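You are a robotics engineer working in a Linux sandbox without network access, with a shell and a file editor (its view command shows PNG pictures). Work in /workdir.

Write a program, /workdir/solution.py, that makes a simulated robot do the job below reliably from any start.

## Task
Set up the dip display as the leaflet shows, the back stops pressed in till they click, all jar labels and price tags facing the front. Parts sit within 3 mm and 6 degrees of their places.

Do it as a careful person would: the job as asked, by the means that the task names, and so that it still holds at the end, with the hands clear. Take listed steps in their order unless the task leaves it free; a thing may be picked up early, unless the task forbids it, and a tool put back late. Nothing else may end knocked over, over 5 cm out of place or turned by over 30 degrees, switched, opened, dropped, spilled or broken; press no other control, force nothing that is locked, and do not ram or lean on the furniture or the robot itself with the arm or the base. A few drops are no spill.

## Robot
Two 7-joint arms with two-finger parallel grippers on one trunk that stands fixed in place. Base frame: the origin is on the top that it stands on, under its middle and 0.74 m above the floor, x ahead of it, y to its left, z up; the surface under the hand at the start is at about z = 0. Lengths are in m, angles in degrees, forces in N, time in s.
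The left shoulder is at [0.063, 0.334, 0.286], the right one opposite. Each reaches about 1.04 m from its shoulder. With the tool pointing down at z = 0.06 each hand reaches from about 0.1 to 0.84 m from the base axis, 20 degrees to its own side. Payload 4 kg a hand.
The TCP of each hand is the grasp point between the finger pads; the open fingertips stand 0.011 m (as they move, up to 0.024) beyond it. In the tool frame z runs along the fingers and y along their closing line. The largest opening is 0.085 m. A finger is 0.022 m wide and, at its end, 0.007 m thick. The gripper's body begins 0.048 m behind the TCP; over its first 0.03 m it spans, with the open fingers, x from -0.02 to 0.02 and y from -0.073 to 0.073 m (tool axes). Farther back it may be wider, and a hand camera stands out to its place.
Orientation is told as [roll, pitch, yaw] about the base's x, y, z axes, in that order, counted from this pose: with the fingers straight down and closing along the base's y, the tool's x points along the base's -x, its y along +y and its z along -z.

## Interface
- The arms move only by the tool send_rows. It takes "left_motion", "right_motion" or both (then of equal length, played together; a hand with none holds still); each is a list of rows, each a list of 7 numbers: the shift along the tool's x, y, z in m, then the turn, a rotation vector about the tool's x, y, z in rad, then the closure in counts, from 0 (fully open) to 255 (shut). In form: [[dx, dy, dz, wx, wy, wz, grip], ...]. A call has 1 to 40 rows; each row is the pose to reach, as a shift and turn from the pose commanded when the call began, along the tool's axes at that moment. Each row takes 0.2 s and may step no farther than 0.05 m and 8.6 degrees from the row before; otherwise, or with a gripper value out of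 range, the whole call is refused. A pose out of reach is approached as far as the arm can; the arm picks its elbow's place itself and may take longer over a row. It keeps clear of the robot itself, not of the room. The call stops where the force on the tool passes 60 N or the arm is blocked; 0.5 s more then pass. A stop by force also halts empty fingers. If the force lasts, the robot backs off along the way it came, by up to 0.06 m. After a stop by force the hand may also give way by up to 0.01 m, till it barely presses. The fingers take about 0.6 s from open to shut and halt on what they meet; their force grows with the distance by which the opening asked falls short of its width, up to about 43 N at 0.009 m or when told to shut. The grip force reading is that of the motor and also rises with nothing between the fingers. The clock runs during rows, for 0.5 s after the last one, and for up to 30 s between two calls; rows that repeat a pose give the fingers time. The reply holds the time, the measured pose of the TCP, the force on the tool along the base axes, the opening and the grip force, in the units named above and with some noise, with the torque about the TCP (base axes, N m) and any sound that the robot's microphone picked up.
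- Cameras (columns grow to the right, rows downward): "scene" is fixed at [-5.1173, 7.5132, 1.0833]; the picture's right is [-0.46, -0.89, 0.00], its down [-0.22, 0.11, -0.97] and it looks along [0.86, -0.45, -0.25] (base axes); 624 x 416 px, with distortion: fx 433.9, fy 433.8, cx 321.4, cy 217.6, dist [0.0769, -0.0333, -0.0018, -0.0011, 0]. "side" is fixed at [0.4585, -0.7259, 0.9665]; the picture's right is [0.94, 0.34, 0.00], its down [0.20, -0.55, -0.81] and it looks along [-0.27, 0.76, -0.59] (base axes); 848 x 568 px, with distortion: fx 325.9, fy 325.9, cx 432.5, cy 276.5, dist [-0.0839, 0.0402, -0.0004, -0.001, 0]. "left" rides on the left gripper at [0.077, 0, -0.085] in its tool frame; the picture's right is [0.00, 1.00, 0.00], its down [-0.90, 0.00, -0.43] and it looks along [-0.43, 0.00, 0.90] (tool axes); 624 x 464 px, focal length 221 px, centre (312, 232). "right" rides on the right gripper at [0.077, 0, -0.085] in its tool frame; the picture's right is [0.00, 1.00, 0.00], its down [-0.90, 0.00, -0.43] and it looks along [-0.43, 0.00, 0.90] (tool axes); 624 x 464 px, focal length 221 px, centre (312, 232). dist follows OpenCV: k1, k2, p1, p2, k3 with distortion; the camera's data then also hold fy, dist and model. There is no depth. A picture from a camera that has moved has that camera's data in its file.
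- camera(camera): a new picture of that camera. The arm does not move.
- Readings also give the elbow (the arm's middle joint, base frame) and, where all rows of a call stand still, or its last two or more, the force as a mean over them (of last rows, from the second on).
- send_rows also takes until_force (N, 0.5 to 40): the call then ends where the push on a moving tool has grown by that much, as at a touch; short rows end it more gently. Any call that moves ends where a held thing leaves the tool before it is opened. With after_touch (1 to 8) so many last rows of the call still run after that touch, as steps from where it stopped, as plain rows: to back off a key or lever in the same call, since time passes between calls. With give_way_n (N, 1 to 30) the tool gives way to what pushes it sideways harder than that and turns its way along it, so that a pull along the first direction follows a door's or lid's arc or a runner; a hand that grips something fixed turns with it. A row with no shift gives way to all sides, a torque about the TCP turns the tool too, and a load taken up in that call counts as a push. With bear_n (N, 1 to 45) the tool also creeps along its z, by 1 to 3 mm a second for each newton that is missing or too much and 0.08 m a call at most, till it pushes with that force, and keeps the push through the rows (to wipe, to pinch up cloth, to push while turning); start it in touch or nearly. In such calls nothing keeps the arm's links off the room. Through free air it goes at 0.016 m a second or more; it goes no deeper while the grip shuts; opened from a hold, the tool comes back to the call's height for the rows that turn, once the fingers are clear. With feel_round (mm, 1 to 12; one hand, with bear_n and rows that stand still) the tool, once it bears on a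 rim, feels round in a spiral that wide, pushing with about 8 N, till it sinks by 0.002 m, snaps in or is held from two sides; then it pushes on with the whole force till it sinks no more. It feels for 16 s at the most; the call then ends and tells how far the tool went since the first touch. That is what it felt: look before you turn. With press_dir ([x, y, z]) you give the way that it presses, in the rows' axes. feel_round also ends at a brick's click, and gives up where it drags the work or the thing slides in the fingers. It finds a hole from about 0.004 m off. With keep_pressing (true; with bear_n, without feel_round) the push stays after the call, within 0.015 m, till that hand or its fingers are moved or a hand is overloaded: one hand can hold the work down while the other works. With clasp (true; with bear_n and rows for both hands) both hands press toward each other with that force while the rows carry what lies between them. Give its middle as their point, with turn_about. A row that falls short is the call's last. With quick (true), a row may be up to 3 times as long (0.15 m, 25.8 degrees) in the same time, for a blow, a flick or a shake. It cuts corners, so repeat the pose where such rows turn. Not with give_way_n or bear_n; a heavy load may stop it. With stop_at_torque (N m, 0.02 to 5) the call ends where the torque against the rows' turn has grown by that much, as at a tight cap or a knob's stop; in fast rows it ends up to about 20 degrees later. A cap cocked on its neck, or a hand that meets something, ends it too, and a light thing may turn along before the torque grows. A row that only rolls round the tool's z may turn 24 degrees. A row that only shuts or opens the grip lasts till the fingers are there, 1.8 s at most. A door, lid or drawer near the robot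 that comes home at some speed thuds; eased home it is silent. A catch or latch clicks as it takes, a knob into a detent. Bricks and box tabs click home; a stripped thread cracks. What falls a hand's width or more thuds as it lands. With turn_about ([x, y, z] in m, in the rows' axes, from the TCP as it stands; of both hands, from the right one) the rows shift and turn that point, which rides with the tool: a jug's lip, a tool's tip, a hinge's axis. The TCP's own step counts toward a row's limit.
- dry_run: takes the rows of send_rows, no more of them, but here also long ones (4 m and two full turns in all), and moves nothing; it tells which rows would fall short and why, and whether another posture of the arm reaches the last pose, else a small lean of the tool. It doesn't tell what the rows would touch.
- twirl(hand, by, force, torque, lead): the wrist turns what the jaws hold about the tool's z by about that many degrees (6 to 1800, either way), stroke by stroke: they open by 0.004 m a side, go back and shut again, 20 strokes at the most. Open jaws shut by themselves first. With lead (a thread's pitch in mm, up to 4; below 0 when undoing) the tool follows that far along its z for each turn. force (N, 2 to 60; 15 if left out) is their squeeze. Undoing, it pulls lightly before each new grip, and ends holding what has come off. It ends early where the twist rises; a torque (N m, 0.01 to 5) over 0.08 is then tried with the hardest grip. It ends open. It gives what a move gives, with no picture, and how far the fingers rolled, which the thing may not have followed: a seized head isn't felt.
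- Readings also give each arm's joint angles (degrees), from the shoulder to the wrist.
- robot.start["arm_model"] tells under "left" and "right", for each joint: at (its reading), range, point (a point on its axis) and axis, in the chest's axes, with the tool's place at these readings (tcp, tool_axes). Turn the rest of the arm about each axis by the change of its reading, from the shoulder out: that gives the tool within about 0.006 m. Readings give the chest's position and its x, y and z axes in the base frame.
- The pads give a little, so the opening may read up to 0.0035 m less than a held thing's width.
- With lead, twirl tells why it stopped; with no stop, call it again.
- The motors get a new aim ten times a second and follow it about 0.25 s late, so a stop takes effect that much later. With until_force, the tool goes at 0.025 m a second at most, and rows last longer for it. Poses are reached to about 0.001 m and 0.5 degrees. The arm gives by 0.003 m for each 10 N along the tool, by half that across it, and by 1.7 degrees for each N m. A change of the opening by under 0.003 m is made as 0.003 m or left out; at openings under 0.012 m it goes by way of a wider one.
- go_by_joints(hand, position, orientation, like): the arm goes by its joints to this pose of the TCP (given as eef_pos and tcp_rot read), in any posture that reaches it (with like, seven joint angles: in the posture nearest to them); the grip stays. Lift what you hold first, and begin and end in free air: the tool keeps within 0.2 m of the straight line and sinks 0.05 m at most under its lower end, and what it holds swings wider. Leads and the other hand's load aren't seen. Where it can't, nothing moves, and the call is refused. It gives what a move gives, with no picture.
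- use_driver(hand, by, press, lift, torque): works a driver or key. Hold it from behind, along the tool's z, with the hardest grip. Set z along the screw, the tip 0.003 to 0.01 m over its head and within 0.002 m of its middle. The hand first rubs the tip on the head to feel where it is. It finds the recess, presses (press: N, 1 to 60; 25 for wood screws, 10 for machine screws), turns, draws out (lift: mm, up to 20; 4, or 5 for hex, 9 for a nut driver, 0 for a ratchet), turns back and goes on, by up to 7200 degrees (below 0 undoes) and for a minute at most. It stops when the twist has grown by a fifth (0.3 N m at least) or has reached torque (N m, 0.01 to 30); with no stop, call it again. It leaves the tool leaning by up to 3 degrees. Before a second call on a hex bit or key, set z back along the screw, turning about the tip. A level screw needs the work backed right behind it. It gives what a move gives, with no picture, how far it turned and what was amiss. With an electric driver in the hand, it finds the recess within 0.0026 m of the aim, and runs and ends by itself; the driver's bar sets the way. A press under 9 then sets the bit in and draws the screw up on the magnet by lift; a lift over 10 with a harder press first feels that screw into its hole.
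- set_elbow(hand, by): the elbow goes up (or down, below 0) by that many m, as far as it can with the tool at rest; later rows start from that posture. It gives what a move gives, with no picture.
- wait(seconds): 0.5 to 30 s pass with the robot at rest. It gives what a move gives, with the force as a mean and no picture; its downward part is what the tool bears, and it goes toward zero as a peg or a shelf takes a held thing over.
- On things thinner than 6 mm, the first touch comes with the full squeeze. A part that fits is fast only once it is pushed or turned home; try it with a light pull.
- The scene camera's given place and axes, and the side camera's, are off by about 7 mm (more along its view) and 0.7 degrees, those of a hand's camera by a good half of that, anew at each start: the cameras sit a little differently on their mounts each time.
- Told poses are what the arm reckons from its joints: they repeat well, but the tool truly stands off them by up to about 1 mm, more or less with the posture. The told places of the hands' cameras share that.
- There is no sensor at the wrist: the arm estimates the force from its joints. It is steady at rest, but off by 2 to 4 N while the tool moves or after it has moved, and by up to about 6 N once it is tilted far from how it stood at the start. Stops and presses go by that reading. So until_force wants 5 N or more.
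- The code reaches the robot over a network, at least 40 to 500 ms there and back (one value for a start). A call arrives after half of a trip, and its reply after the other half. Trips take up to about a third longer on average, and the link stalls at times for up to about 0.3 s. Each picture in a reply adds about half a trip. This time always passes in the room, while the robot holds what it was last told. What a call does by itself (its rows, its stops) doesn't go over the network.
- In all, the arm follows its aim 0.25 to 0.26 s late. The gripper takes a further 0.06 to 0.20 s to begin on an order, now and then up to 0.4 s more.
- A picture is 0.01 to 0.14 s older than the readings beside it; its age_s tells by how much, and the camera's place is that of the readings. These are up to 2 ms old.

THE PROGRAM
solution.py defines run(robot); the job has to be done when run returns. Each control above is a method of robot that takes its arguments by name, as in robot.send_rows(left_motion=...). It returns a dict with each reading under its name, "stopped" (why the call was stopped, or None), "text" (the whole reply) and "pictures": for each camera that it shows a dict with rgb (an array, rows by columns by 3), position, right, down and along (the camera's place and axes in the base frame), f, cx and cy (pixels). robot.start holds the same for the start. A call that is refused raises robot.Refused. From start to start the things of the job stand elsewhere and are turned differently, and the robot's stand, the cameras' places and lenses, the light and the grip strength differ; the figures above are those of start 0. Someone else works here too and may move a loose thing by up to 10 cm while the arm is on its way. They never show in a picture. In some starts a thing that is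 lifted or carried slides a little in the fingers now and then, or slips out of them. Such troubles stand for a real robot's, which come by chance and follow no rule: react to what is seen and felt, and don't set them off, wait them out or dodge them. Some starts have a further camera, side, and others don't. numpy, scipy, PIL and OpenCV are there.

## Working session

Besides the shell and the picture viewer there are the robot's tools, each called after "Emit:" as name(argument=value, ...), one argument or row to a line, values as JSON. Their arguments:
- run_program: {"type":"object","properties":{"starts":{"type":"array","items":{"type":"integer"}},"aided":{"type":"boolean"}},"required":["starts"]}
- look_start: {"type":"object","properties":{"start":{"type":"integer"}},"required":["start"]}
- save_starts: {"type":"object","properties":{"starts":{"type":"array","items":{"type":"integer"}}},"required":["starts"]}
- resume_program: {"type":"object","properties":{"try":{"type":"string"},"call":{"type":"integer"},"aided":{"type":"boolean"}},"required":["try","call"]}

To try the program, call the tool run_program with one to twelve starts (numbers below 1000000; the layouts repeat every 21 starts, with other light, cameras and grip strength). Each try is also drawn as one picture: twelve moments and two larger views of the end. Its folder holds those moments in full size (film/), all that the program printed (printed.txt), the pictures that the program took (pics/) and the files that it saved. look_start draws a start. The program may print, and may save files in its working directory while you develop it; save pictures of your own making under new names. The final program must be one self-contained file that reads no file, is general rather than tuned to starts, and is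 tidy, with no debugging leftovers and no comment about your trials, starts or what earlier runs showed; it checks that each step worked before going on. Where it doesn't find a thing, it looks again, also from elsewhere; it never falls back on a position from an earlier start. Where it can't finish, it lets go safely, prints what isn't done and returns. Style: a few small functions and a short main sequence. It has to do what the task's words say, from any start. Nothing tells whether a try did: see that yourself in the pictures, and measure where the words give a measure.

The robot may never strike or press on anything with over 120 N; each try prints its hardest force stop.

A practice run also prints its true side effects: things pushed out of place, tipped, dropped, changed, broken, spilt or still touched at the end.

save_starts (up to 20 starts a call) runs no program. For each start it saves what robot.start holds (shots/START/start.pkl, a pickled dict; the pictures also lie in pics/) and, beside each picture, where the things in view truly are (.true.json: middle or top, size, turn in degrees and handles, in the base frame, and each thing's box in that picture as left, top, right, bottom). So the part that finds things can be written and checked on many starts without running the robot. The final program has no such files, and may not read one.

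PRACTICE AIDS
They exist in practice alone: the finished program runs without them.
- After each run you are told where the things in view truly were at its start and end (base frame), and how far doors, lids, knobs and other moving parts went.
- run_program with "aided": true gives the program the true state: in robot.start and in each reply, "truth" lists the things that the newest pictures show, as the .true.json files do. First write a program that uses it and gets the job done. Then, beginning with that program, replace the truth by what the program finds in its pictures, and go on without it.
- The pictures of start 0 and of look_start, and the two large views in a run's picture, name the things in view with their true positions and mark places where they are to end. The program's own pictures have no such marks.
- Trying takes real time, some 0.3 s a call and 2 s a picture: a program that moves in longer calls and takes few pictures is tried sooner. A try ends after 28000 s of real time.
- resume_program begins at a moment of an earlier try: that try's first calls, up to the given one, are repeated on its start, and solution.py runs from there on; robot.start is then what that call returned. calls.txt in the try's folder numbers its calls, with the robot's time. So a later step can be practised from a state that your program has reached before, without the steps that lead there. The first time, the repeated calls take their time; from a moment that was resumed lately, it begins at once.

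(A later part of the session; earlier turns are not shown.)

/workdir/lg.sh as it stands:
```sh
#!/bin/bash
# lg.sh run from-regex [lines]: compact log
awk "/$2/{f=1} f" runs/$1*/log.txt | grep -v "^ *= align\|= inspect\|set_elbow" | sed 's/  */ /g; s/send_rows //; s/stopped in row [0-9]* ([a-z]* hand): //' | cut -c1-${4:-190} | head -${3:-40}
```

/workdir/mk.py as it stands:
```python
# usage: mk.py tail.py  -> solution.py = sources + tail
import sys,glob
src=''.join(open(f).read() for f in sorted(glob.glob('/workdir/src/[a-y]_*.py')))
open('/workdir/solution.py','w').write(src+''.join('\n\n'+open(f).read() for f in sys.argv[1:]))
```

```bash
cd /workdir; cut -c1-220 dev.py | head -60; python mkres.py 034_start203 826
```

```text
import glob, pickle, types, json, sys
from tools import mont, truth, ld
SRC=''.join(open(f).read() for f in sorted(glob.glob('/workdir/src/[a-y]_*.py')))
import os
if open('/workdir/built.py').read()!=SRC:
    open(f'/workdir/b{os.getpid()}.tmp','w').write(SRC); os.replace(f'/workdir/b{os.getpid()}.tmp','/workdir/built.py')
from built import *
TOOL_DOWN=np.diag([-1.,1,-1])
class FakeHand:
    def __init__(s,mount=None): s.mount=np.eye(4) if mount is None else mount
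    def set(s,P,gap): s.pose=P; s.gap=gap; return s
    def body(s): return Body('hand',s.pose,solids=gripper(round(s.gap/MM)))
def oldview(f,hand):
    d=ld(f); return View(d['pic'],hand.set(pose(d['p'],d['R']),d['gap']))
def true_world(s):
    T=truth(s); g=lambda n:[t for t in T if n in t['name']]
    W=[Body('table',pose([*BASES[s%21],0]))]
    def P(t): return pose([*t['centre'][:2],t['foot_top_z'][0]],Z*(t['yaw']+90))
    f=g('front fence')[0]; rack=pose([*f['centre'][:2],0],Z*f['yaw'])@pose([0,-0.072,0]); W.append(Body('rack',rack))
    W+=[Body('divider',rack@pose([0,y*MM,0.008])) for y in (-72,-36,0,36)]+[Body('fence',rack@pose([0,0.072,0.006],Z*90))]
    f=g('flag')[0]; board=pose([*f['centre'][:2],0],Z*f['yaw'])@pose([-0.030,0.115,0]); W.append(Body('board',board))
    W+=[Body('stop',board@pose([0.03,y*MM,0.006])) for y in (85,10,-65)]
    W+=[Body('tag',board@pose([-0.035,y*MM,0.005]),c) for y,c in zip((85,10,-65),('red','yellow','green'))]
    W+=[Body('flag',board@pose([0.03,-0.115,0.005],Z*90))]
    W+=[Body('jar',P(t),t['name'].split()[0]) for t in g('jar')]
    W.append(Body('base',pose([*BASES[s%21],0])))
    return W
BASES={0:(.29,.1),7:(.29,-.1),12:(.29,-.2),15:(.29,-.2)}
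BASES.update({s:(.29,.2) for s in (2,3,4,6,8,9,11,17,19)}); BASES.update({s:(.24,.25) for s in (5,13,16)}); BASES.update({s:(.24,-.25) for s in (1,10,14,18)})
def overlay(v,bodies,scale=2,gamma=0.6):
    sc=Scene(bodies+[v.hand_body]); im=np.clip((v.rgb[...,::-1].clip(0,255)/255)**gamma*270,0,255).astype('u1'); im=cv2.resize(im,None,fx=scale,fy=scale,interpolation=cv2.INTER_CUBIC)
    eye=v.pose[:3,3]
    for i,(s,b) in enumerate(zip(sc.solids,sc.owners)):
        if b.kind=='table': continue
        P=apply(b.pose,s.points); front=(sc.planes[i][:,:3]@eye+sc.planes[i][:,3]>0)[s.faces]
        n=sc.planes[i][:,:3][s.faces]; sharp=(n[:,0]*n[:,1]).sum(1)<0.9
        P=P[front.any(1)&(sharp|~front.all(1))]
        if not len(P): continue
        d,_,_=sc.cast(eye,unit(P-eye),np.full(len(P),i)); P=P[d>np.linalg.norm(P-eye,axis=1)-0.001]
        for u in v.pixels(P):
            if v.inside(u,0): cv2.circle(im,tuple((((u+0.5)*scale-0.5)*16).round().astype(int)),14,(255,0,255) if b.kind!='hand' else (0,255,0),-1,cv2.LINE_AA,4)
    return im
LANES=dict(red=68,yellow=0,green=-68)
def goals(W):
    g=lambda k,c=None:[b for b in W if b.kind==k and (c is None or b.colour==c)]
    B=g('base')[0].pose; at=lambda x,y,z:B@pose(np.array([x,y,z])*MM)
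    out=[(b,at(0,y,8)) for b,y in zip(g('divider'),(-102,-34,34,102))]
    out+=[(b,at(47,y,10)) for b,y in zip(g('stop'),(68,0,-68))]+[(g('fence')[0],at(-87,0,6))]
    for k,x in enumerate((1.5,-55.5)): out+=[(g('jar',c)[k],at(x,y,20)) for c,y in LANES.items()]
    out+=[(g('tag',c)[0],at(-114,y,4)) for c,y in LANES.items()]+[(g('flag')[0],at(80,0,5))]
    return out
def arms_of(s):
    R=types.SimpleNamespace(start=ld(f'/workdir/shots/{s}/start.pkl')); return [Arm(R,n) for n in ('left','right')]
def fixed(W,arms):
    B=[b for b in W if b.kind=='base'][0]
    return [Body('backdrop',B.pose),Body('trunk',pose())]+[Body('column',pose(a.shoulder)) for a in arms]
class FakeRoom:
    def __init__(s,k):
        s.things=true_world(k); s.arms=arms_of(k); f=fixed(s.things,s.arms); s.things.append(f[0]); s.frame=f[1:]; s.banned=set()
        s.homes={'stop':[b.pose for b in s.things if b.kind=='stop']}; s.G=[(b.kind,b.colour,g) for b,g in goals(s.things)]
/workdir/runs/034_start203 826 1238.1 s camera
```

Emit:
resume_program(
  try="034_start203",
  call=826,
  aided=true,
)

```text
start 203: the program ran to its end; ended at 1820 s after 351 calls; force stops 0; side effects: none; picture: runs/035_start203/film.png
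truly, at the start (base frame, m): lane divider middle [0.226, 0.083, 0.034], turned -96.0 degrees; lane divider middle [0.223, 0.047, 0.034], turned -96.0 degrees; lane divider middle [0.219, 0.011, 0.034], turned -96.0 degrees; lane divider middle [0.215, -0.025, 0.034], turned -96.0 degrees; front fence middle [0.23, 0.118, 0.023], turned -6.0 degrees; red price tag middle [0.01, -0.5, 0.026], turned -68.0 degrees; red bean curd jar middle [0.285, -0.545, 0.037], turned -130.0 degrees; red bean curd jar middle [0.391, -0.672, 0.037], turned -21.0 degrees; yellow price tag middle [0.038, -0.57, 0.026], turned -68.0 degrees; yellow sesame dip jar middle [0.289, -0.638, 0.037], turned -85.0 degrees; yellow sesame dip jar middle [0.388, -0.408, 0.037], turned -70.0 degrees; green price tag middle [0.065, -0.639, 0.026], turned -68.0 degrees; green chive dip jar middle [0.281, -0.461, 0.037], turned -19.0 degrees; green chive dip jar middle [0.426, -0.544, 0.037], turned -128.0 degrees; offer flag middle [0.145, -0.663, 0.083], turned 22.0 degrees; back stop middle [0.07, -0.476, 0.037], turned -68.0 degrees
truly, at the end (base frame, m): lane divider middle [0.24, -0.148, 0.034], turned -90.0 degrees; lane divider middle [0.24, -0.216, 0.034], turned -90.0 degrees; lane divider middle [0.24, -0.284, 0.034], turned -90.0 degrees; lane divider middle [0.24, -0.352, 0.034], turned -90.0 degrees; front fence middle [0.153, -0.251, 0.023], turned -90.0 degrees; red price tag middle [0.126, -0.182, 0.026], turned -90.0 degrees; red bean curd jar middle [0.242, -0.182, 0.057], turned -90.0 degrees; red bean curd jar middle [0.185, -0.182, 0.057], turned -89.0 degrees; yellow price tag middle [0.126, -0.25, 0.026], turned -90.0 degrees; yellow sesame dip jar middle [0.186,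 -0.251, 0.057], turned -91.0 degrees; yellow sesame dip jar middle [0.242, -0.251, 0.057], turned -92.0 degrees; green price tag middle [0.126, -0.318, 0.026], turned -90.0 degrees; green chive dip jar middle [0.242, -0.319, 0.057], turned -90.0 degrees; green chive dip jar middle [0.184, -0.318, 0.057], turned -90.0 degrees; offer flag middle [0.32, -0.25, 0.084], turned -90.0 degrees; back stop middle [0.287, -0.182, 0.039], turned -90.0 degrees
END t=1820 cpu=97 calls=351
```

```bash
cd /workdir; ./lg.sh 035 "> fill" 32 200
```

```text
> fill #67 t=1354 green tag@[-114. -68. 5.]/0
 = next_move green tag@[360.2 240.9 0.6]/60 [ 124.9 -318.1 5. ]/-0.1 -> 6.62 green tag@[360.2 240.9 0.6]/60 left grasp(w56 [ 9. 1. 55.] lean24) [ 124.9 -318.1 5. ]/-0.1 None (2.4s)
 > pick #67 t=1354 left green tag@[360.2 240.9 0.6]/60 grasp(w56 [ 9. 1. 55.] lean24)
 #72 t=1367 left 12 [372.1 265.9 96.3] F [0.4, 0.8, 1.9] gap 0.0608 
 look #73 left (pick) green tag true-est [-0.2 0.1 -0.6] yaw 0.1 tilt 0
 #75 t=1370 left 10 [364.1 246.7 54.2] F [1.0, -0.9, 1.6] gap 0.0608 
 > put #80 t=1376 left [ 124.9 -318.1 5. ]/-0.1
 #85 t=1389 left 12 [ 138.6 -317.5 93.1] F [1.3, -0.2, 2.3] gap 0.0562 
 look #86 left (put) green tag* true-est [1.3 0.1 0.7] yaw 0.1 tilt 1
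 #91 t=1395 left 12 [ 133.2 -317.7 64.2] F [-0.1, -0.3, 2.1] gap 0.0562 
 = insert left [ 133.7 -317.8 64.3]/4.8 0.004 -> None (0.0s)
 > press #93 t=1397 green tag@[ 125.3 -318.5 5.4]/-0
 #94 dry left hand would fall short: row 6 (row 6: the arm would meet the robot's body; short by 0.039 m and 1.0 degrees; no clear posture 
 #95 dry left hand would fall short: row 6 (row 6: the arm would meet the robot's body; short by 0.005 m and 0.0 degrees; no clear posture 
 #101 t=1407 left 12 [ 132.1 -291.7 102.1] F [1.0, 0.6, 2.0] gap 0.0 
 look #102 left (press) green tag true-est [ 0.7 0.5 -0.4] yaw 0.1 tilt 0
 #106 t=1412 left 10 [ 132.6 -291.9 71.2] F [1.2, 0.0, 3.2] gap 0.0 touch 
> fill #108 t=1413 yellow tag@[-114. 0. 5.]/0
 = next_move yellow tag@[ 37.2 -569.9 5.9]/22 [ 125.7 -250.1 5.6]/-0.2 -> 12.2 yellow tag@[ 37.2 -569.9 5.9]/22 right grasp(w9 [ 0. -2. 43.] lean9) [360. 240. 0.]/60.0 None (6.2s)
 > pick #108 t=1413 right yellow tag@[ 37.2 -569.9 5.9]/22 grasp(w9 [ 0. -2. 43.] lean9)
 #109 dry left hand would fall short: row 1 (row 1: the arm would meet the other arm; short by 0.143 m and 0.0 degrees; another posture of t
 #120 t=1444 right 12 [ 40.4 -578.8 93.3] F [-1.2, -0.1, 0.4] gap 0.0186 
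 look #121 right (pick) yellow tag true-est [ 0.9 -0. -0.9] yaw 0.2 tilt 0
 = measure yellow tag@[ 37.5 -571.3 6.9]/22 -> yellow tag@[ 36.9 -570.8 6.4]/22 (0.1s)
 #123 t=1447 right 10 [ 38.2 -572.8 49.9] F [-1.4, -0.6, -0.3] gap 0.0186 
 > put #128 t=1452 right [360. 240. 0.]/60.0
 #129 dry right hand would fall short: row 25, 26 (row 25: joint 6 at its end (1 is at the shoulder); short by 0.061 m and 2.0 degrees; anot
 #135 t=1478 right 12 [362.8 237. 70.2] F [-0.8, 0.4, -0.4] gap 0.0087 
 #140 t=1483 right 10 [361.7 239.2 45.2] F [-0.6, 0.8, -0.3] gap 0.0087 touch 
> find #142 t=1485 yellow tag@[360. 240. 0.]/60
 look #147 right (peek) 
 look #151 right (peek) 
```

```bash
cd /workdir; python mk.py tail_log.py; rm -rf runs/03[0-2]*/pics runs/034*/pics runs/035*/pics; df -h . | tail -1
```

```text
/dev/vda        252G  2.6G   79G   4% /
```

Emit:
run_program(
  starts=[210,212,213,214,215,216,218,219,221,224,227,229],
  aided=true,
)

```text
start 210: the program ran to its end; ended at 1062 s after 765 calls; force stops 0; side effects: none; picture: runs/036_start210/film.png
truly, at the start (base frame, m): lane divider middle [0.273, 0.416, 0.034], turned -84.0 degrees; lane divider middle [0.277, 0.38, 0.034], turned -84.0 degrees; lane divider middle [0.281, 0.344, 0.034], turned -84.0 degrees; lane divider middle [0.285, 0.309, 0.034], turned -84.0 degrees; front fence middle [0.269, 0.452, 0.023], turned 6.0 degrees; red price tag middle [0.149, -0.103, 0.026], turned -82.0 degrees; red bean curd jar middle [0.335, -0.195, 0.037], turned -130.0 degrees; red bean curd jar middle [0.423, -0.296, 0.037], turned -21.0 degrees; yellow price tag middle [0.159, -0.177, 0.026], turned -82.0 degrees; yellow sesame dip jar middle [0.334, -0.302, 0.037], turned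 -65.0 degrees; yellow sesame dip jar middle [0.433, -0.038, 0.037], turned -123.0 degrees; green price tag middle [0.17, -0.251, 0.026], turned -82.0 degrees; green chive dip jar middle [0.337, -0.103, 0.037], turned -31.0 degrees; green chive dip jar middle [0.431, -0.199, 0.037], turned -116.0 degrees; offer flag middle [0.241, -0.293, 0.083], turned 8.0 degrees; back stop middle [0.214, -0.094, 0.037], turned -82.0 degrees
truly, at the end (base frame, m): lane divider middle [0.29, 0.202, 0.034], turned -90.0 degrees; lane divider middle [0.29, 0.066, 0.034], turned -90.0 degrees; lane divider middle [0.29, -0.002, 0.034], turned -90.0 degrees; lane divider middle [0.29, 0.134, 0.034], turned -90.0 degrees; front fence middle [0.203, 0.099, 0.023], turned -90.0 degrees; red price tag middle [0.176, 0.168, 0.026], turned -90.0 degrees; red bean curd jar middle [0.292, 0.168, 0.057], turned -93.0 degrees; red bean curd jar middle [0.235, 0.167, 0.057], turned -88.0 degrees; yellow price tag middle [0.176, 0.1, 0.026], turned -90.0 degrees; yellow sesame dip jar middle [0.235, 0.099, 0.057], turned -90.0 degrees; yellow sesame dip jar middle [0.291, 0.1, 0.057], turned -90.0 degrees; green price tag middle [0.176, 0.032, 0.026], turned -90.0 degrees; green chive dip jar middle [0.292, 0.032, 0.057], turned -90.0 degrees; green chive dip jar middle [0.235, 0.031, 0.057], turned -90.0 degrees; offer flag middle [0.37, 0.1, 0.084], turned -90.0 degrees; back stop middle [0.337, 0.168, 0.039], turned -90.0 degrees
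END t=1062 cpu=106 calls=765

start 212: the program ran to its end; ended at 1611 s after 888 calls; force stops 0; side effects: none; picture: runs/036_start212/film.png
truly, at the start (base frame, m): lane divider middle [0.347, 0.484, 0.034], turned -100.0 degrees; lane divider middle [0.341, 0.448, 0.034], turned -100.0 degrees; lane divider middle [0.335, 0.413, 0.034], turned -100.0 degrees; lane divider middle [0.328, 0.377, 0.034], turned -100.0 degrees; front fence middle [0.353, 0.519, 0.023], turned -10.0 degrees; red price tag middle [0.178, -0.034, 0.026], turned -111.0 degrees; red bean curd jar middle [0.335, -0.095, 0.037], turned -130.0 degrees; red bean curd jar middle [0.432, -0.223, 0.037], turned -30.0 degrees; yellow price tag middle [0.151, -0.104, 0.026], turned -111.0 degrees; yellow sesame dip jar middle [0.339, -0.218, 0.037], turned -75.0 degrees; yellow sesame dip jar middle [0.43, 0.008, 0.037], turned -107.0 degrees; green chive dip jar middle [0.335, -0.01, 0.037], turned -35.0 degrees; green chive dip jar middle [0.485, -0.085, 0.037], turned -147.0 degrees; offer flag middle [0.166, -0.245, 0.083], turned -21.0 degrees; back stop middle [0.239, -0.057, 0.037], turned -111.0 degrees; back stop middle [0.212, -0.127, 0.037], turned -111.0 degrees
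truly, at the end (base frame, m): lane divider middle [0.29, 0.234, 0.034], turned -90.0 degrees; lane divider middle [0.29, 0.302, 0.034], turned -90.0 degrees; lane divider middle [0.29, 0.166, 0.034], turned -90.0 degrees; lane divider middle [0.29, 0.098, 0.034], turned 90.0 degrees; front fence middle [0.203, 0.2, 0.023], turned -90.0 degrees; red price tag middle [0.176, 0.268, 0.026], turned -90.0 degrees; red bean curd jar middle [0.293, 0.268, 0.057], turned -91.0 degrees; red bean curd jar middle [0.236, 0.268, 0.057], turned -90.0 degrees; yellow price tag middle [0.176, 0.2, 0.026], turned -90.0 degrees; yellow sesame dip jar middle [0.236, 0.201, 0.057], turned -92.0 degrees; yellow sesame dip jar middle [0.293, 0.2, 0.057], turned -92.0 degrees; green price tag middle [0.176, 0.132, 0.026], turned -90.0 degrees; green chive dip jar middle [0.292, 0.132, 0.057], turned -90.0 degrees; green chive dip jar middle [0.236, 0.134, 0.057], turned -90.0 degrees; offer flag middle [0.372, 0.2, 0.084], turned -90.0 degrees; back stop middle [0.337, 0.268, 0.039], turned -90.0 degrees
the divider has slipped out of the fingers
the red jar has slipped out of the fingers
the flag is 3 mm out of place
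END t=1610 cpu=164 calls=888

start 213: the program ran to its end; ended at 1548 s after 867 calls; force stops 0; side effects: none; picture: runs/036_start213/film.png
truly, at the start (base frame, m): lane divider middle [0.187, 0.523, 0.034], turned -91.0 degrees; lane divider middle [0.186, 0.487, 0.034], turned -91.0 degrees; lane divider middle [0.186, 0.451, 0.034], turned -91.0 degrees; lane divider middle [0.185, 0.415, 0.034], turned -91.0 degrees; front fence middle [0.188, 0.559, 0.023], turned -1.0 degrees; red price tag middle [0.14, -0.054, 0.026], turned -83.0 degrees; red bean curd jar middle [0.335, -0.095, 0.037], turned -130.0 degrees; red bean curd jar middle [0.492, -0.192, 0.037], turned -49.0 degrees; yellow price tag middle [0.149, -0.128, 0.026], turned -83.0 degrees; yellow sesame dip jar middle [0.339, -0.229, 0.037], turned -32.0 degrees; yellow sesame dip jar middle [0.42, -0.01, 0.037], turned -105.0 degrees; green price tag middle [0.158, -0.203, 0.026], turned -83.0 degrees; green chive dip jar middle [0.326, -0.008, 0.037], turned -33.0 degrees; green chive dip jar middle [0.42, -0.095, 0.037], turned -130.0 degrees; offer flag middle [0.229, -0.246, 0.083], turned 7.0 degrees; back stop middle [0.205, -0.046, 0.037], turned -83.0 degrees
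truly, at the end (base frame, m): lane divider middle [0.29, 0.302, 0.034], turned -90.0 degrees; lane divider middle [0.29, 0.234, 0.034], turned -90.0 degrees; lane divider middle [0.29, 0.166, 0.034], turned -90.0 degrees; lane divider middle [0.29, 0.098, 0.034], turned -90.0 degrees; red price tag middle [0.14, -0.054, 0.026], turned -83.0 degrees; red bean curd jar middle [0.335, -0.095, 0.037], turned -130.0 degrees; red bean curd jar middle [0.492, -0.192, 0.037], turned -49.0 degrees; yellow price tag middle [0.149, -0.128, 0.026], turned -83.0 degrees; yellow sesame dip jar middle [0.339, -0.229, 0.037], turned -32.0 degrees; yellow sesame dip jar middle [0.42, -0.01, 0.037], turned -105.0 degrees; green price tag middle [0.158, -0.203, 0.026], turned -83.0 degrees; green chive dip jar middle [0.326, -0.008, 0.037], turned -33.0 degrees; green chive dip jar middle [0.42, -0.095, 0.037], turned -130.0 degrees; offer flag middle [0.229, -0.246, 0.083], turned 7.0 degrees; back stop middle [0.337, 0.268, 0.039], turned -90.0 degrees; back stop middle [0.337, 0.2, 0.039], turned -90.0 degrees
the fence has slipped out of the fingers
cannot find the fence
the fence is not where it was
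found no place to look from
found no place to look from
found no place to look from
found no place to look from
no hand can bring the fence to its place
no hand can bring the fence to its place
no hand can bring the fence to its place
Stopped: too many mishaps. Not done: fence, red jar, yellow jar, green jar, red jar, yellow jar, green jar, red tag, yellow tag, green tag, flag
END t=1548 cpu=355 calls=867

start 214: the program ran to its end; ended at 1294 s after 801 calls; force stops 0; side effects: none; picture: runs/036_start214/film.png
truly, at the start (base frame, m): lane divider middle [0.281, 0.505, 0.034], turned -65.0 degrees; lane divider middle [0.296, 0.472, 0.034], turned -65.0 degrees; lane divider middle [0.311, 0.439, 0.034], turned -65.0 degrees; lane divider middle [0.326, 0.407, 0.034], turned -65.0 degrees; front fence middle [0.266, 0.538, 0.023], turned 25.0 degrees; red bean curd jar middle [0.25, -0.03, 0.037], turned -116.0 degrees; red bean curd jar middle [0.422, -0.221, 0.037], turned -61.0 degrees; yellow sesame dip jar middle [0.343, -0.166, 0.037], turned -91.0 degrees; yellow sesame dip jar middle [0.457, 0.065, 0.037], turned 110.0 degrees; green chive dip jar middle [0.335, -0.01, 0.037], turned -35.0 degrees; green chive dip jar middle [0.43, -0.096, 0.037], turned -145.0 degrees; back stop middle [0.154, -0.005, 0.037], turned -91.0 degrees; shelf fittings carton middle [0.655, 0.64, 0.065], turned -88.0 degrees; fence holder middle [0.296, 0.472, 0.01], turned -65.0 degrees; tag holder middle [0.122, -0.09, 0.009], turned -91.0 degrees; leaflet middle [0.645, 0.215, 0.133], turned -86.0 degrees
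truly, at the end (base frame, m): lane divider middle [0.29, 0.302, 0.034], turned -90.0 degrees; lane divider middle [0.29, 0.166, 0.034], turned -90.0 degrees; lane divider middle [0.29, 0.098, 0.034], turned -90.0 degrees; lane divider middle [0.29, 0.234, 0.034], turned -90.0 degrees; front fence middle [0.203, 0.2, 0.023], turned -90.0 degrees; red price tag middle [0.176, 0.268, 0.026], turned -90.0 degrees; red bean curd jar middle [0.293, 0.267, 0.057], turned -92.0 degrees; red bean curd jar middle [0.235, 0.268, 0.057], turned -89.0 degrees; yellow price tag middle [0.176, 0.2, 0.026], turned -90.0 degrees; yellow sesame dip jar middle [0.235, 0.2, 0.057], turned -90.0 degrees; yellow sesame dip jar middle [0.292, 0.2, 0.057], turned -90.0 degrees; green price tag middle [0.176, 0.132, 0.026], turned -90.0 degrees; green chive dip jar middle [0.291, 0.132, 0.057], turned -91.0 degrees; green chive dip jar middle [0.235, 0.133, 0.057], turned -91.0 degrees; offer flag middle [0.37, 0.2, 0.084], turned -90.0 degrees; back stop middle [0.337, 0.268, 0.039], turned -90.0 degrees
the red jar is 2 mm out of place
END t=1294 cpu=108 calls=801

start 215: the program ran to its end; ended at 1218 s after 785 calls; force stops 0; side effects: none; picture: runs/036_start215/film.png
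truly, at the start (base frame, m): lane divider middle [0.241, 0.549, 0.034], turned -80.0 degrees; lane divider middle [0.248, 0.514, 0.034], turned -80.0 degrees; lane divider middle [0.254, 0.478, 0.034], turned -80.0 degrees; lane divider middle [0.26, 0.443, 0.034], turned -80.0 degrees; front fence middle [0.235, 0.585, 0.023], turned 10.0 degrees; red bean curd jar middle [0.285, -0.045, 0.037], turned -130.0 degrees; red bean curd jar middle [0.388, -0.138, 0.037], turned -55.0 degrees; yellow price tag middle [0.114, -0.027, 0.026], turned -100.0 degrees; yellow sesame dip jar middle [0.293, -0.142, 0.037], turned -62.0 degrees; yellow sesame dip jar middle [0.387, 0.115, 0.037], turned -131.0 degrees; green price tag middle [0.101, -0.101, 0.026], turned -100.0 degrees; green chive dip jar middle [0.288, 0.048, 0.037], turned -16.0 degrees; green chive dip jar middle [0.417, -0.029, 0.037], turned -99.0 degrees; offer flag middle [0.156, -0.163, 0.083], turned -10.0 degrees; back stop middle [0.19, 0.035, 0.037], turned -100.0 degrees; back stop middle [0.178, -0.039, 0.037], turned -100.0 degrees
truly, at the end (base frame, m): lane divider middle [0.24, 0.284, 0.034], turned -90.0 degrees; lane divider middle [0.24, 0.352, 0.034], turned -90.0 degrees; lane divider middle [0.24, 0.216, 0.034], turned -90.0 degrees; lane divider middle [0.24, 0.148, 0.034], turned -90.0 degrees; front fence middle [0.153, 0.25, 0.023], turned -90.0 degrees; red price tag middle [0.126, 0.318, 0.026], turned -90.0 degrees; red bean curd jar middle [0.241, 0.318, 0.057], turned -89.0 degrees; red bean curd jar middle [0.186, 0.318, 0.057], turned -90.0 degrees; yellow price tag middle [0.126, 0.25, 0.026], turned -90.0 degrees; yellow sesame dip jar middle [0.185, 0.249, 0.057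], turned -91.0 degrees; yellow sesame dip jar middle [0.242, 0.25, 0.057], turned -90.0 degrees; green price tag middle [0.126, 0.182, 0.026], turned -90.0 degrees; green chive dip jar middle [0.241, 0.182, 0.057], turned -91.0 degrees; green chive dip jar middle [0.186, 0.182, 0.057], turned -88.0 degrees; offer flag middle [0.32, 0.25, 0.084], turned -90.0 degrees; back stop middle [0.287, 0.318, 0.039], turned -90.0 degrees
the flag is 4 mm out of place
END t=1218 cpu=112 calls=785

start 216: the program ran to its end; ended at 1357 s after 790 calls; force stops 0; side effects: none; picture: runs/036_start216/film.png
truly, at the start (base frame, m): lane divider middle [0.341, 0.531, 0.034], turned -101.0 degrees; lane divider middle [0.334, 0.495, 0.034], turned -101.0 degrees; lane divider middle [0.327, 0.46, 0.034], turned -101.0 degrees; lane divider middle [0.321, 0.425, 0.034], turned -101.0 degrees; front fence middle [0.348, 0.566, 0.023], turned -11.0 degrees; red price tag middle [0.176, 0.014, 0.026], turned -108.0 degrees; red bean curd jar middle [0.335, -0.095, 0.037], turned -130.0 degrees; red bean curd jar middle [0.47, -0.203, 0.037], turned -23.0 degrees; yellow price tag middle [0.152, -0.057, 0.026], turned -108.0 degrees; yellow sesame dip jar middle [0.335, -0.203, 0.037], turned -73.0 degrees; yellow sesame dip jar middle [0.43, 0.012, 0.037], turned -105.0 degrees; green price tag middle [0.129, -0.128, 0.026], turned -108.0 degrees; green chive dip jar middle [0.334, -0.006, 0.037], turned -35.0 degrees; green chive dip jar middle [0.508, -0.076, 0.037], turned -115.0 degrees; offer flag middle [0.174, -0.197, 0.083], turned -18.0 degrees; back stop middle [0.238, -0.006, 0.037], turned -108.0 degrees
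truly, at the end (base frame, m): lane divider middle [0.29, 0.166, 0.034], turned -90.0 degrees; lane divider middle [0.29, 0.302, 0.034], turned -90.0 degrees; lane divider middle [0.29, 0.234, 0.034], turned -90.0 degrees; lane divider middle [0.29, 0.098, 0.034], turned -90.0 degrees; front fence middle [0.203, 0.2, 0.023], turned -90.0 degrees; red price tag middle [0.176, 0.268, 0.026], turned -90.0 degrees; red bean curd jar middle [0.293, 0.268, 0.057], turned -92.0 degrees; red bean curd jar middle [0.236, 0.268, 0.057], turned -90.0 degrees; yellow price tag middle [0.176, 0.2, 0.026], turned -90.0 degrees; yellow sesame dip jar middle [0.236, 0.201, 0.057], turned -92.0 degrees; yellow sesame dip jar middle [0.293, 0.2, 0.057], turned -90.0 degrees; green price tag middle [0.176, 0.131, 0.031], turned -90.0 degrees; green chive dip jar middle [0.291, 0.131, 0.057], turned -91.0 degrees; green chive dip jar middle [0.236, 0.133, 0.057], turned -91.0 degrees; offer flag middle [0.174, -0.197, 0.083], turned -19.0 degrees; back stop middle [0.337, 0.268, 0.039], turned -90.0 degrees
the green tag does not go home
no hand can bring the green tag to its place
no hand can bring the green tag to its place
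no hand can bring the green tag to its place
no hand can bring the green tag to its place
no hand can bring the green tag to its place
no hand can bring the green tag to its place
no hand can bring the green tag to its place
no hand can bring the green tag to its place
no hand can bring the green tag to its place
Stopped: too many mishaps. Not done: green tag, flag
END t=1357 cpu=1182 calls=790

start 218: the program ran to its end; ended at 1331 s after 925 calls; force stops 0; side effects: none; picture: runs/036_start218/film.png
truly, at the start (base frame, m): lane divider middle [0.247, 0.538, 0.034], turned -76.0 degrees; lane divider middle [0.256, 0.503, 0.034], turned -76.0 degrees; lane divider middle [0.264, 0.468, 0.034], turned -76.0 degrees; lane divider middle [0.273, 0.433, 0.034], turned -76.0 degrees; front fence middle [0.239, 0.573, 0.023], turned 14.0 degrees; red price tag middle [0.101, -0.054, 0.026], turned -71.0 degrees; red bean curd jar middle [0.338, -0.096, 0.037], turned -179.0 degrees; red bean curd jar middle [0.458, -0.188, 0.037], turned -15.0 degrees; yellow price tag middle [0.126, -0.125, 0.026], turned -71.0 degrees; yellow sesame dip jar middle [0.349, -0.206, 0.037], turned -66.0 degrees; yellow sesame dip jar middle [0.427, 0.01, 0.037], turned -106.0 degrees; green price tag middle [0.151, -0.196, 0.026], turned -71.0 degrees; green chive dip jar middle [0.325, -0.018, 0.037], turned -23.0 degrees; green chive dip jar middle [0.49, -0.078, 0.037], turned -139.0 degrees; offer flag middle [0.229, -0.223, 0.083], turned 19.0 degrees; back stop middle [0.162, -0.033, 0.037], turned -71.0 degrees
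truly, at the end (base frame, m): lane divider middle [0.29, 0.302, 0.034], turned -90.0 degrees; lane divider middle [0.29, 0.234, 0.034], turned -90.0 degrees; lane divider middle [0.29, 0.166, 0.034], turned -90.0 degrees; lane divider middle [0.29, 0.098, 0.034], turned -90.0 degrees; front fence middle [0.203, 0.2, 0.023], turned -90.0 degrees; red price tag middle [0.176, 0.268, 0.026], turned -89.0 degrees; red bean curd jar middle [0.291, 0.268, 0.057], turned -91.0 degrees; red bean curd jar middle [0.234, 0.268, 0.057], turned -87.0 degrees; yellow price tag middle [0.176, 0.2, 0.026], turned -90.0 degrees; yellow sesame dip jar middle [0.235, 0.201, 0.057], turned -90.0 degrees; yellow sesame dip jar middle [0.291, 0.2, 0.057], turned -92.0 degrees; green price tag middle [0.176, 0.132, 0.026], turned -90.0 degrees; green chive dip jar middle [0.291, 0.132, 0.057], turned -90.0 degrees; green chive dip jar middle [0.235, 0.133, 0.057], turned -88.0 degrees; offer flag middle [0.37, 0.2, 0.084], turned -90.0 degrees; back stop middle [0.337, 0.268, 0.039], turned -90.0 degrees
the fence has slipped out of the fingers
the fingers missed the fence
found no place to look from
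the red jar has slipped out of the fingers
the yellow jar has slipped out of the fingers
END t=1331 cpu=214 calls=925

start 219: the program ran to its end; ended at 1291 s after 750 calls; force stops 0; side effects: none; picture: runs/036_start219/film.png
truly, at the start (base frame, m): lane divider middle [0.318, 0.537, 0.034], turned -96.0 degrees; lane divider middle [0.314, 0.502, 0.034], turned -96.0 degrees; lane divider middle [0.311, 0.466, 0.034], turned -96.0 degrees; lane divider middle [0.307, 0.43, 0.034], turned -96.0 degrees; front fence middle [0.321, 0.573, 0.023], turned -6.0 degrees; red price tag middle [0.083, 0.008, 0.026], turned -87.0 degrees; red bean curd jar middle [0.244, -0.087, 0.037], turned -151.0 degrees; red bean curd jar middle [0.425, -0.195, 0.037], turned -3.0 degrees; yellow price tag middle [0.088, -0.067, 0.026], turned -87.0 degrees; yellow sesame dip jar middle [0.325, -0.213, 0.037], turned -80.0 degrees; yellow sesame dip jar middle [0.424, -0.002, 0.037], turned -114.0 degrees; green price tag middle [0.092, -0.142, 0.026], turned -87.0 degrees; green chive dip jar middle [0.238, 0.008, 0.037], turned -6.0 degrees; green chive dip jar middle [0.404, -0.114, 0.037], turned -114.0 degrees; offer flag middle [0.16, -0.189, 0.083], turned 3.0 degrees; back stop middle [0.148, 0.012, 0.037], turned -87.0 degrees
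truly, at the end (base frame, m): lane divider middle [0.29, 0.234, 0.034], turned -90.0 degrees; lane divider middle [0.29, 0.302, 0.034], turned -90.0 degrees; lane divider middle [0.29, 0.166, 0.034], turned -90.0 degrees; lane divider middle [0.29, 0.098, 0.034], turned -90.0 degrees; front fence middle [0.203, 0.2, 0.023], turned -90.0 degrees; red price tag middle [0.176, 0.268, 0.026], turned -90.0 degrees; red bean curd jar middle [0.292, 0.267, 0.057], turned -89.0 degrees; red bean curd jar middle [0.235, 0.267, 0.057], turned -90.0 degrees; yellow price tag middle [0.176, 0.2, 0.026], turned -90.0 degrees; yellow sesame dip jar middle [0.237, 0.199, 0.057], turned -89.0 degrees; yellow sesame dip jar middle [0.291, 0.199, 0.057], turned -88.0 degrees; green price tag middle [0.176, 0.127, 0.031], turned -91.0 degrees; green chive dip jar middle [0.291, 0.131, 0.057], turned -92.0 degrees; green chive dip jar middle [0.234, 0.131, 0.057], turned -90.0 degrees; offer flag middle [0.16, -0.188, 0.083], turned 3.0 degrees; back stop middle [0.337, 0.2, 0.039], turned -90.0 degrees
the yellow jar has been moved
the green tag does not go home
no hand can bring the green tag to its place
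no hand can bring the green tag to its place
no hand can bring the green tag to its place
no hand can bring the green tag to its place
no hand can bring the green tag to its place
no hand can bring the green tag to its place
no hand can bring the green tag to its place
no hand can bring the green tag to its place
no hand can bring the green tag to its place
Stopped: too many mishaps. Not done: green tag, flag
END t=1291 cpu=1039 calls=750

start 221: the program ran to its end; ended at 1335 s after 761 calls; force stops 0; side effects: none; picture: runs/036_start221/film.png
truly, at the start (base frame, m): lane divider middle [0.314, 0.507, 0.034], turned -92.0 degrees; lane divider middle [0.312, 0.471, 0.034], turned -92.0 degrees; lane divider middle [0.311, 0.435, 0.034], turned -92.0 degrees; lane divider middle [0.31, 0.399, 0.034], turned -92.0 degrees; front fence middle [0.315, 0.543, 0.023], turned -2.0 degrees; red price tag middle [0.113, -0.013, 0.026], turned -88.0 degrees; red bean curd jar middle [0.292, -0.099, 0.037], turned -108.0 degrees; red bean curd jar middle [0.507, -0.136, 0.037], turned -41.0 degrees; yellow price tag middle [0.115, -0.088, 0.026], turned -88.0 degrees; yellow sesame dip jar middle [0.397, -0.198, 0.037], turned -87.0 degrees; yellow sesame dip jar middle [0.44, 0.031, 0.037], turned -90.0 degrees; green price tag middle [0.118, -0.163, 0.026], turned -88.0 degrees; green chive dip jar middle [0.301, 0.005, 0.037], turned -43.0 degrees; green chive dip jar middle [0.411, -0.078, 0.037], turned -142.0 degrees; offer flag middle [0.184, -0.213, 0.083], turned 2.0 degrees; back stop middle [0.178, -0.012, 0.037], turned -88.0 degrees
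truly, at the end (base frame, m): lane divider middle [0.29, 0.302, 0.034], turned -90.0 degrees; lane divider middle [0.29, 0.234, 0.034], turned -90.0 degrees; lane divider middle [0.29, 0.166, 0.034], turned -90.0 degrees; lane divider middle [0.29, 0.098, 0.034], turned -90.0 degrees; front fence middle [0.203, 0.2, 0.023], turned -90.0 degrees; red price tag middle [0.176, 0.268, 0.026], turned -90.0 degrees; red bean curd jar middle [0.292, 0.267, 0.057], turned -89.0 degrees; red bean curd jar middle [0.235, 0.268, 0.057], turned -90.0 degrees; yellow price tag middle [0.176, 0.2, 0.026], turned -90.0 degrees; yellow sesame dip jar middle [0.236, 0.2, 0.057], turned -89.0 degrees; yellow sesame dip jar middle [0.292, 0.199, 0.057], turned -90.0 degrees; green price tag middle [0.176, 0.132, 0.026], turned -90.0 degrees; green chive dip jar middle [0.292, 0.131, 0.057], turned -91.0 degrees; green chive dip jar middle [0.234, 0.131, 0.057], turned -89.0 degrees; offer flag middle [0.37, 0.2, 0.084], turned -90.0 degrees; back stop middle [0.337, 0.268, 0.039], turned -90.0 degrees
END t=1335 cpu=105 calls=761

start 224: the program ran to its end; ended at 2062 s after 1160 calls; force stops 0; side effects: none; picture: runs/036_start224/film.png
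truly, at the start (base frame, m): lane divider middle [0.226, 0.083, 0.034], turned -96.0 degrees; lane divider middle [0.223, 0.047, 0.034], turned -96.0 degrees; lane divider middle [0.219, 0.011, 0.034], turned -96.0 degrees; lane divider middle [0.215, -0.025, 0.034], turned -96.0 degrees; front fence middle [0.23, 0.118, 0.023], turned -6.0 degrees; red price tag middle [0.01, -0.5, 0.026], turned -68.0 degrees; red bean curd jar middle [0.285, -0.545, 0.037], turned -130.0 degrees; red bean curd jar middle [0.391, -0.672, 0.037], turned -21.0 degrees; yellow price tag middle [0.038, -0.57, 0.026], turned -68.0 degrees; yellow sesame dip jar middle [0.289, -0.638, 0.037], turned -85.0 degrees; yellow sesame dip jar middle [0.388, -0.408, 0.037], turned -70.0 degrees; green price tag middle [0.065, -0.639, 0.026], turned -68.0 degrees; green chive dip jar middle [0.281, -0.461, 0.037], turned -19.0 degrees; green chive dip jar middle [0.426, -0.544, 0.037], turned -128.0 degrees; offer flag middle [0.145, -0.663, 0.083], turned 22.0 degrees; back stop middle [0.07, -0.476, 0.037], turned -68.0 degrees
truly, at the end (base frame, m): lane divider middle [0.24, -0.148, 0.034], turned -90.0 degrees; lane divider middle [0.24, -0.216, 0.034], turned 90.0 degrees; lane divider middle [0.24, -0.284, 0.034], turned -90.0 degrees; lane divider middle [0.24, -0.352, 0.034], turned -90.0 degrees; front fence middle [0.153, -0.25, 0.023], turned -90.0 degrees; red price tag middle [0.126, -0.182, 0.026], turned -90.0 degrees; red bean curd jar middle [0.243, -0.181, 0.057], turned -89.0 degrees; red bean curd jar middle [0.186, -0.182, 0.057], turned -85.0 degrees; yellow price tag middle [0.126, -0.25, 0.026], turned -90.0 degrees; yellow sesame dip jar middle [0.185, -0.25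, 0.057], turned -91.0 degrees; yellow sesame dip jar middle [0.243, -0.248, 0.057], turned -91.0 degrees; green price tag middle [0.126, -0.318, 0.026], turned -90.0 degrees; green chive dip jar middle [0.242, -0.319, 0.057], turned -92.0 degrees; green chive dip jar middle [0.186, -0.318, 0.057], turned -89.0 degrees; offer flag middle [0.32, -0.25, 0.084], turned -90.0 degrees; back stop middle [0.287, -0.182, 0.039], turned -90.0 degrees
the divider has slipped out of the fingers
the yellow jar is 2 mm out of place
the yellow tag has slipped out of the fingers
END t=2062 cpu=390 calls=1160

start 227: the program ran to its end; ended at 1178 s after 853 calls; force stops 0; side effects: none; picture: runs/036_start227/film.png
truly, at the start (base frame, m): lane divider middle [0.256, 0.499, 0.034], turned -83.0 degrees; lane divider middle [0.26, 0.464, 0.034], turned -83.0 degrees; lane divider middle [0.265, 0.428, 0.034], turned -83.0 degrees; lane divider middle [0.269, 0.392, 0.034], turned -83.0 degrees; front fence middle [0.252, 0.535, 0.023], turned 7.0 degrees; red bean curd jar middle [0.335, -0.095, 0.037], turned -130.0 degrees; red bean curd jar middle [0.511, -0.13, 0.037], turned 0.0 degrees; yellow sesame dip jar middle [0.408, -0.196, 0.037], turned -84.0 degrees; yellow sesame dip jar middle [0.434, 0.028, 0.037], turned -77.0 degrees; green chive dip jar middle [0.35, -0.01, 0.037], turned -13.0 degrees; green chive dip jar middle [0.42, -0.095, 0.037], turned -130.0 degrees; offer flag middle [0.244, -0.186, 0.083], turned 18.0 degrees; back stop middle [0.228, -0.138, 0.037], turned -72.0 degrees; leaflet middle [0.649, 0.225, 0.133], turned -76.0 degrees; shelf fittings carton middle [0.655, 0.64, 0.065], turned -88.0 degrees; fence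 holder middle [0.26, 0.464, 0.01], turned -83.0 degrees
truly, at the end (base frame, m): lane divider middle [0.29, 0.302, 0.034], turned -90.0 degrees; lane divider middle [0.29, 0.234, 0.034], turned -90.0 degrees; lane divider middle [0.29, 0.166, 0.034], turned -90.0 degrees; lane divider middle [0.29, 0.098, 0.034], turned -90.0 degrees; front fence middle [0.203, 0.2, 0.023], turned -90.0 degrees; red price tag middle [0.176, 0.268, 0.026], turned -90.0 degrees; red bean curd jar middle [0.293, 0.267, 0.057], turned -91.0 degrees; red bean curd jar middle [0.236, 0.267, 0.057], turned -89.0 degrees; yellow price tag middle [0.176, 0.2, 0.026], turned -90.0 degrees; yellow sesame dip jar middle [0.235, 0.199, 0.057], turned -89.0 degrees; yellow sesame dip jar middle [0.292, 0.199, 0.057], turned -91.0 degrees; green price tag middle [0.176, 0.132, 0.026], turned -90.0 degrees; green chive dip jar middle [0.291, 0.131, 0.057], turned -90.0 degrees; green chive dip jar middle [0.234, 0.131, 0.057], turned -90.0 degrees; offer flag middle [0.37, 0.2, 0.084], turned -90.0 degrees; back stop middle [0.337, 0.2, 0.039], turned -90.0 degrees
the yellow jar has been moved
END t=1178 cpu=143 calls=853

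start 229: the program ran to its end; ended at 1185 s after 812 calls; force stops 0; side effects: none; picture: runs/036_start229/film.png
truly, at the start (base frame, m): lane divider middle [0.37, 0.487, 0.034], turned -120.0 degrees; lane divider middle [0.352, 0.456, 0.034], turned -120.0 degrees; lane divider middle [0.334, 0.424, 0.034], turned -120.0 degrees; lane divider middle [0.316, 0.393, 0.034], turned -120.0 degrees; front fence middle [0.389, 0.518, 0.023], turned -30.0 degrees; red bean curd jar middle [0.335, -0.095, 0.037], turned -130.0 degrees; red bean curd jar middle [0.487, -0.201, 0.037], turned -16.0 degrees; yellow sesame dip jar middle [0.383, -0.203, 0.037], turned -71.0 degrees; yellow sesame dip jar middle [0.451, 0.101, 0.037], turned -82.0 degrees; green chive dip jar middle [0.269, 0.003, 0.037], turned -70.0 degrees; green chive dip jar middle [0.429, -0.003, 0.037], turned -105.0 degrees; offer flag middle [0.167, -0.228, 0.083], turned -1.0 degrees; back stop middle [0.172, -0.026, 0.037], turned -91.0 degrees; back stop middle [0.17, -0.101, 0.037], turned -91.0 degrees; back stop middle [0.169, -0.176, 0.037], turned -91.0 degrees; leaflet middle [0.647, 0.167, 0.133], turned -95.0 degrees
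truly, at the end (base frame, m): lane divider middle [0.29, 0.234, 0.034], turned -90.0 degrees; lane divider middle [0.29, 0.302, 0.034], turned -90.0 degrees; lane divider middle [0.29, 0.166, 0.034], turned -90.0 degrees; lane divider middle [0.29, 0.098, 0.034], turned -90.0 degrees; front fence middle [0.203, 0.2, 0.023], turned -90.0 degrees; red price tag middle [0.176, 0.268, 0.026], turned -90.0 degrees; red bean curd jar middle [0.292, 0.268, 0.057], turned -92.0 degrees; red bean curd jar middle [0.236, 0.268, 0.057], turned -90.0 degrees; yellow price tag middle [0.176, 0.2, 0.026], turned -90.0 degrees; yellow sesame dip jar middle [0.236, 0.2, 0.057], turned -91.0 degrees; yellow sesame dip jar middle [0.292, 0.2, 0.057], turned -89.0 degrees; green price tag middle [0.176, 0.132, 0.026], turned -90.0 degrees; green chive dip jar middle [0.235, 0.132, 0.057], turned -90.0 degrees; green chive dip jar middle [0.292, 0.131, 0.057], turned -89.0 degrees; offer flag middle [0.37, 0.2, 0.084], turned -90.0 degrees; back stop middle [0.337, 0.268, 0.039], turned -90.0 degrees
the green jar has been moved
the label of the green jar is turned by 5 degrees
END t=1185 cpu=122 calls=812
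```

```bash
cd /workdir; for s in 216 219; do echo == $s; ./lg.sh 036_start$s "> fill .*green tag" 75 215 | grep -v "look .*peek" | awk '/no hand/{exit} 1' | tail -42; done
```

```text
== 216
> fill #681 t=1112 green tag@[-114. -68. 5.]/0
 = next_move green tag@[ 128.5 -128.2 5. ]/-19 [176.1 132.1 5.8]/0.0 -> 3.57 green tag@[ 128.5 -128.2 5. ]/-19 right grasp(w9 [ 0. 26. 54.] lean11) [176.1 132.1 5.8]/0.0 None (3.1s)
 > pick #681 t=1112 right green tag@[ 128.5 -128.2 5. ]/-19 grasp(w9 [ 0. 26. 54.] lean11)
 #686 t=1123 right 12 [138.7 -96.5 103. ] F [0.0, 1.4, 1.3] gap 0.0187 
 look #687 right (pick) green tag true-est [0.7 0.2 0. ] yaw -0.5 tilt 0
 = measure green tag@[ 129. -125.5 6.8]/-18 -> green tag@[ 128.9 -124.5 6.9]/-18 (0.1s)
 #689 t=1127 right 10 [ 136.6 -102. 61.9] F [1.6, 1.8, 1.3] gap 0.0187 
 > put #694 t=1134 right [176.1 132.1 5.8]/0.0
 #698 t=1142 right 12 [173.5 160.3 90.2] F [0.7, 1.2, 1.6] gap 0.0094 
 look #699 right (put) green tag* true-est [ 0.1 -2.9 -1.4] yaw -0.2 tilt 4
 #704 t=1149 right 12 [173.7 160.4 66.7] F [-0.7, 1.7, 10.3] gap 0.0094 
 #706 t=1154 right feel [173.5 163.1 61. ] F [1.5, 0.8, 1.4] gap 0.009 it sank and bears again, or is held from two sides 
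 = insert right [173.7 157.9 62.2]/89.3 0.00205 -> None (0.0s)
 > press #708 t=1157 green tag@[175.8 132.4 5.4]/-0
 #714 t=1167 right 12 [175.9 132.7 101.9] F [-1.1, 1.6, 1.6] gap 0.0 
 look #715 right (press) green tag true-est [ 0.1 -1.4 4.6] yaw 0.2 tilt 11
 #719 t=1173 right 10 [177.3 132.4 76.7] F [-0.2, 2.6, 2.1] gap 0.0 touch 
 #720 t=1174 right [177.5 133.6 76.4] F [-1.3, -0.3, 9.6] gap 0.0 
 #721 t=1175 right [177.4 133.6 76.3] F [-1.6, -2.8, 19.4] gap 0.0 
 #722 t=1176 right [177.3 133.5 76.2] F [-1.0, -5.4, 28.9] gap 0.0 
 !! press: Lost the green tag does not go home
!! fill: Lost the green tag does not go home
Mishap: the green tag does not go home
> find #725 t=1179 green tag@[175.9 132.2 6.1]/-0
 = resting [] green tag@[175.9 132.2 6.1]/-0 [174.5 132.4 32.3] -> None (12.3s)
 look #746 left (sweep) 
 look #749 left (sweep) 
 look #752 left (sweep) 
 look #759 right (sweep) 
 look #762 right (sweep) 
 look #765 right (sweep) 
 = resting [] green tag@[175.9 132.2 6.1]/-0 [166.1 130.8 30.3] -> green tag@[175.9 15.3 -4.8]/-18 (15.3s)
 = by_label [] green tag@[175.9 15.3 -4.8]/-18 -> green tag@[175.8 15.4 37.2]/162 up[-0. -0. -1.] (0.0s)
> fill #786 t=1316 green tag@[-114. -68. 5.]/0
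 = next_move green tag@[175.8 15.4 37.2]/162 up[-0. -0. -1.] [175.9 132.2 6.1]/-0.1 -> inf None None None None None (57.5s)
 = next_move green tag@[175.8 15.4 37.2]/162 up[-0. -0. -1.] [175.9 132.2 6.1]/-0.1 -> inf None None None None None (59.3s)
== 219
> fill #678 t=1121 green tag@[-114. -68. 5.]/0
 = next_move green tag@[ 92.6 -140.5 5.3]/3 [176.8 132.6 4. ]/-0.2 -> 4.01 green tag@[ 92.6 -140.5 5.3]/3 right grasp(w9 [ 0. 26. 54.] lean11) [176.8 132.6 4. ]/-0.2 None (2.9s)
 > pick #678 t=1121 right green tag@[ 92.6 -140.5 5.3]/3 grasp(w9 [ 0. 26. 54.] lean11)
 #683 t=1132 right 12 [ 90.4 -107.1 104. ] F [0.3, 1.0, 0.7] gap 0.0188 
 look #684 right (pick) green tag true-est [-0.5 -2.5 -0.3] yaw -0.3 tilt 0
 = measure green tag@[ 92.2 -138.1 6.5]/4 -> green tag@[ 92.3 -137.9 6.1]/4 (0.1s)
 #686 t=1136 right 10 [ 90.4 -112.5 61. ] F [1.3, 1.8, 0.5] gap 0.0188 
 > put #691 t=1142 right [176.8 132.6 4. ]/-0.2
 #695 t=1151 right 12 [173.7 159.2 88.3] F [1.6, 1.3, 0.0] gap 0.0091 
 look #696 right (put) green tag* true-est [ 0. -4.1 -1.8] yaw -0.6 tilt 2
 #701 t=1158 right 12 [173.8 161.4 66.7] F [0.6, 2.2, 9.3] gap 0.0087 
 #703 t=1176 right feel [172.5 160.2 59.8] F [2.6, -1.6, 8.6] gap 0.0087 
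 #708 t=1181 right 12 [174.2 159.7 60.6] F [-1.5, 2.6, 7.8] gap 0.0087 
 = insert right [174.4 159. 60.8]/89.5 0.00205 -> None (0.0s)
 > press #710 t=1184 green tag@[177.1 133.9 4.5]/0
 #716 t=1194 right 12 [176.8 133.9 100.6] F [0.9, 0.6, 1.8] gap 0.0 
 look #717 right (press) green tag true-est [-0.9 -6.7 5.5] yaw -0.2 tilt 12; yellow jar true-est [ 1.8 -2.7 -0.2] yaw 0.8 tilt 0; green jar true-est [-1.4 -2.8 0.1] yaw -2.2 tilt 0; green jar true-est [-1.4 -2.7 0.
 #721 t=1200 right 10 [176.8 133.2 76.9] F [1.4, -0.2, 1.9] gap 0.0 touch 
 #722 t=1201 right [176.5 133.2 76.8] F [0.6, -1.6, 9.8] gap 0.0 
 #723 t=1202 right [176.5 133.2 76.7] F [0.2, -4.8, 19.9] gap 0.0 
 !! press: Lost the green tag does not go home
!! fill: Lost the green tag does not go home
Mishap: the green tag does not go home
> find #726 t=1205 green tag@[176.7 132.7 4.9]/-0
 = resting [] green tag@[176.7 132.7 4.9]/-0 [175.5 131. 32.7] -> green tag@[ 87.9 -63.7 -1.4]/3 up[0. 0.15 0.99] (15.4s)
 = by_label [] green tag@[ 87.9 -63.7 -1.4]/3 up[0. 0.15 0.99] -> green tag@[ 88.2 -70.1 40.1]/3 up[ 0. -0.15 -0.99] (0.0s)
> fill #746 t=1250 green tag@[-114. -68. 5.]/0
 = next_move green tag@[ 88.2 -70.1 40.1]/3 up[ 0. -0.15 -0.99] [176.7 132.7 4.9]/-0.1 -> inf None None None None None (49.4s)
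 = next_move green tag@[ 88.2 -70.1 40.1]/3 up[ 0. -0.15 -0.99] [176.7 132.7 4.9]/-0.1 -> inf None None None None None (50.3s)
```

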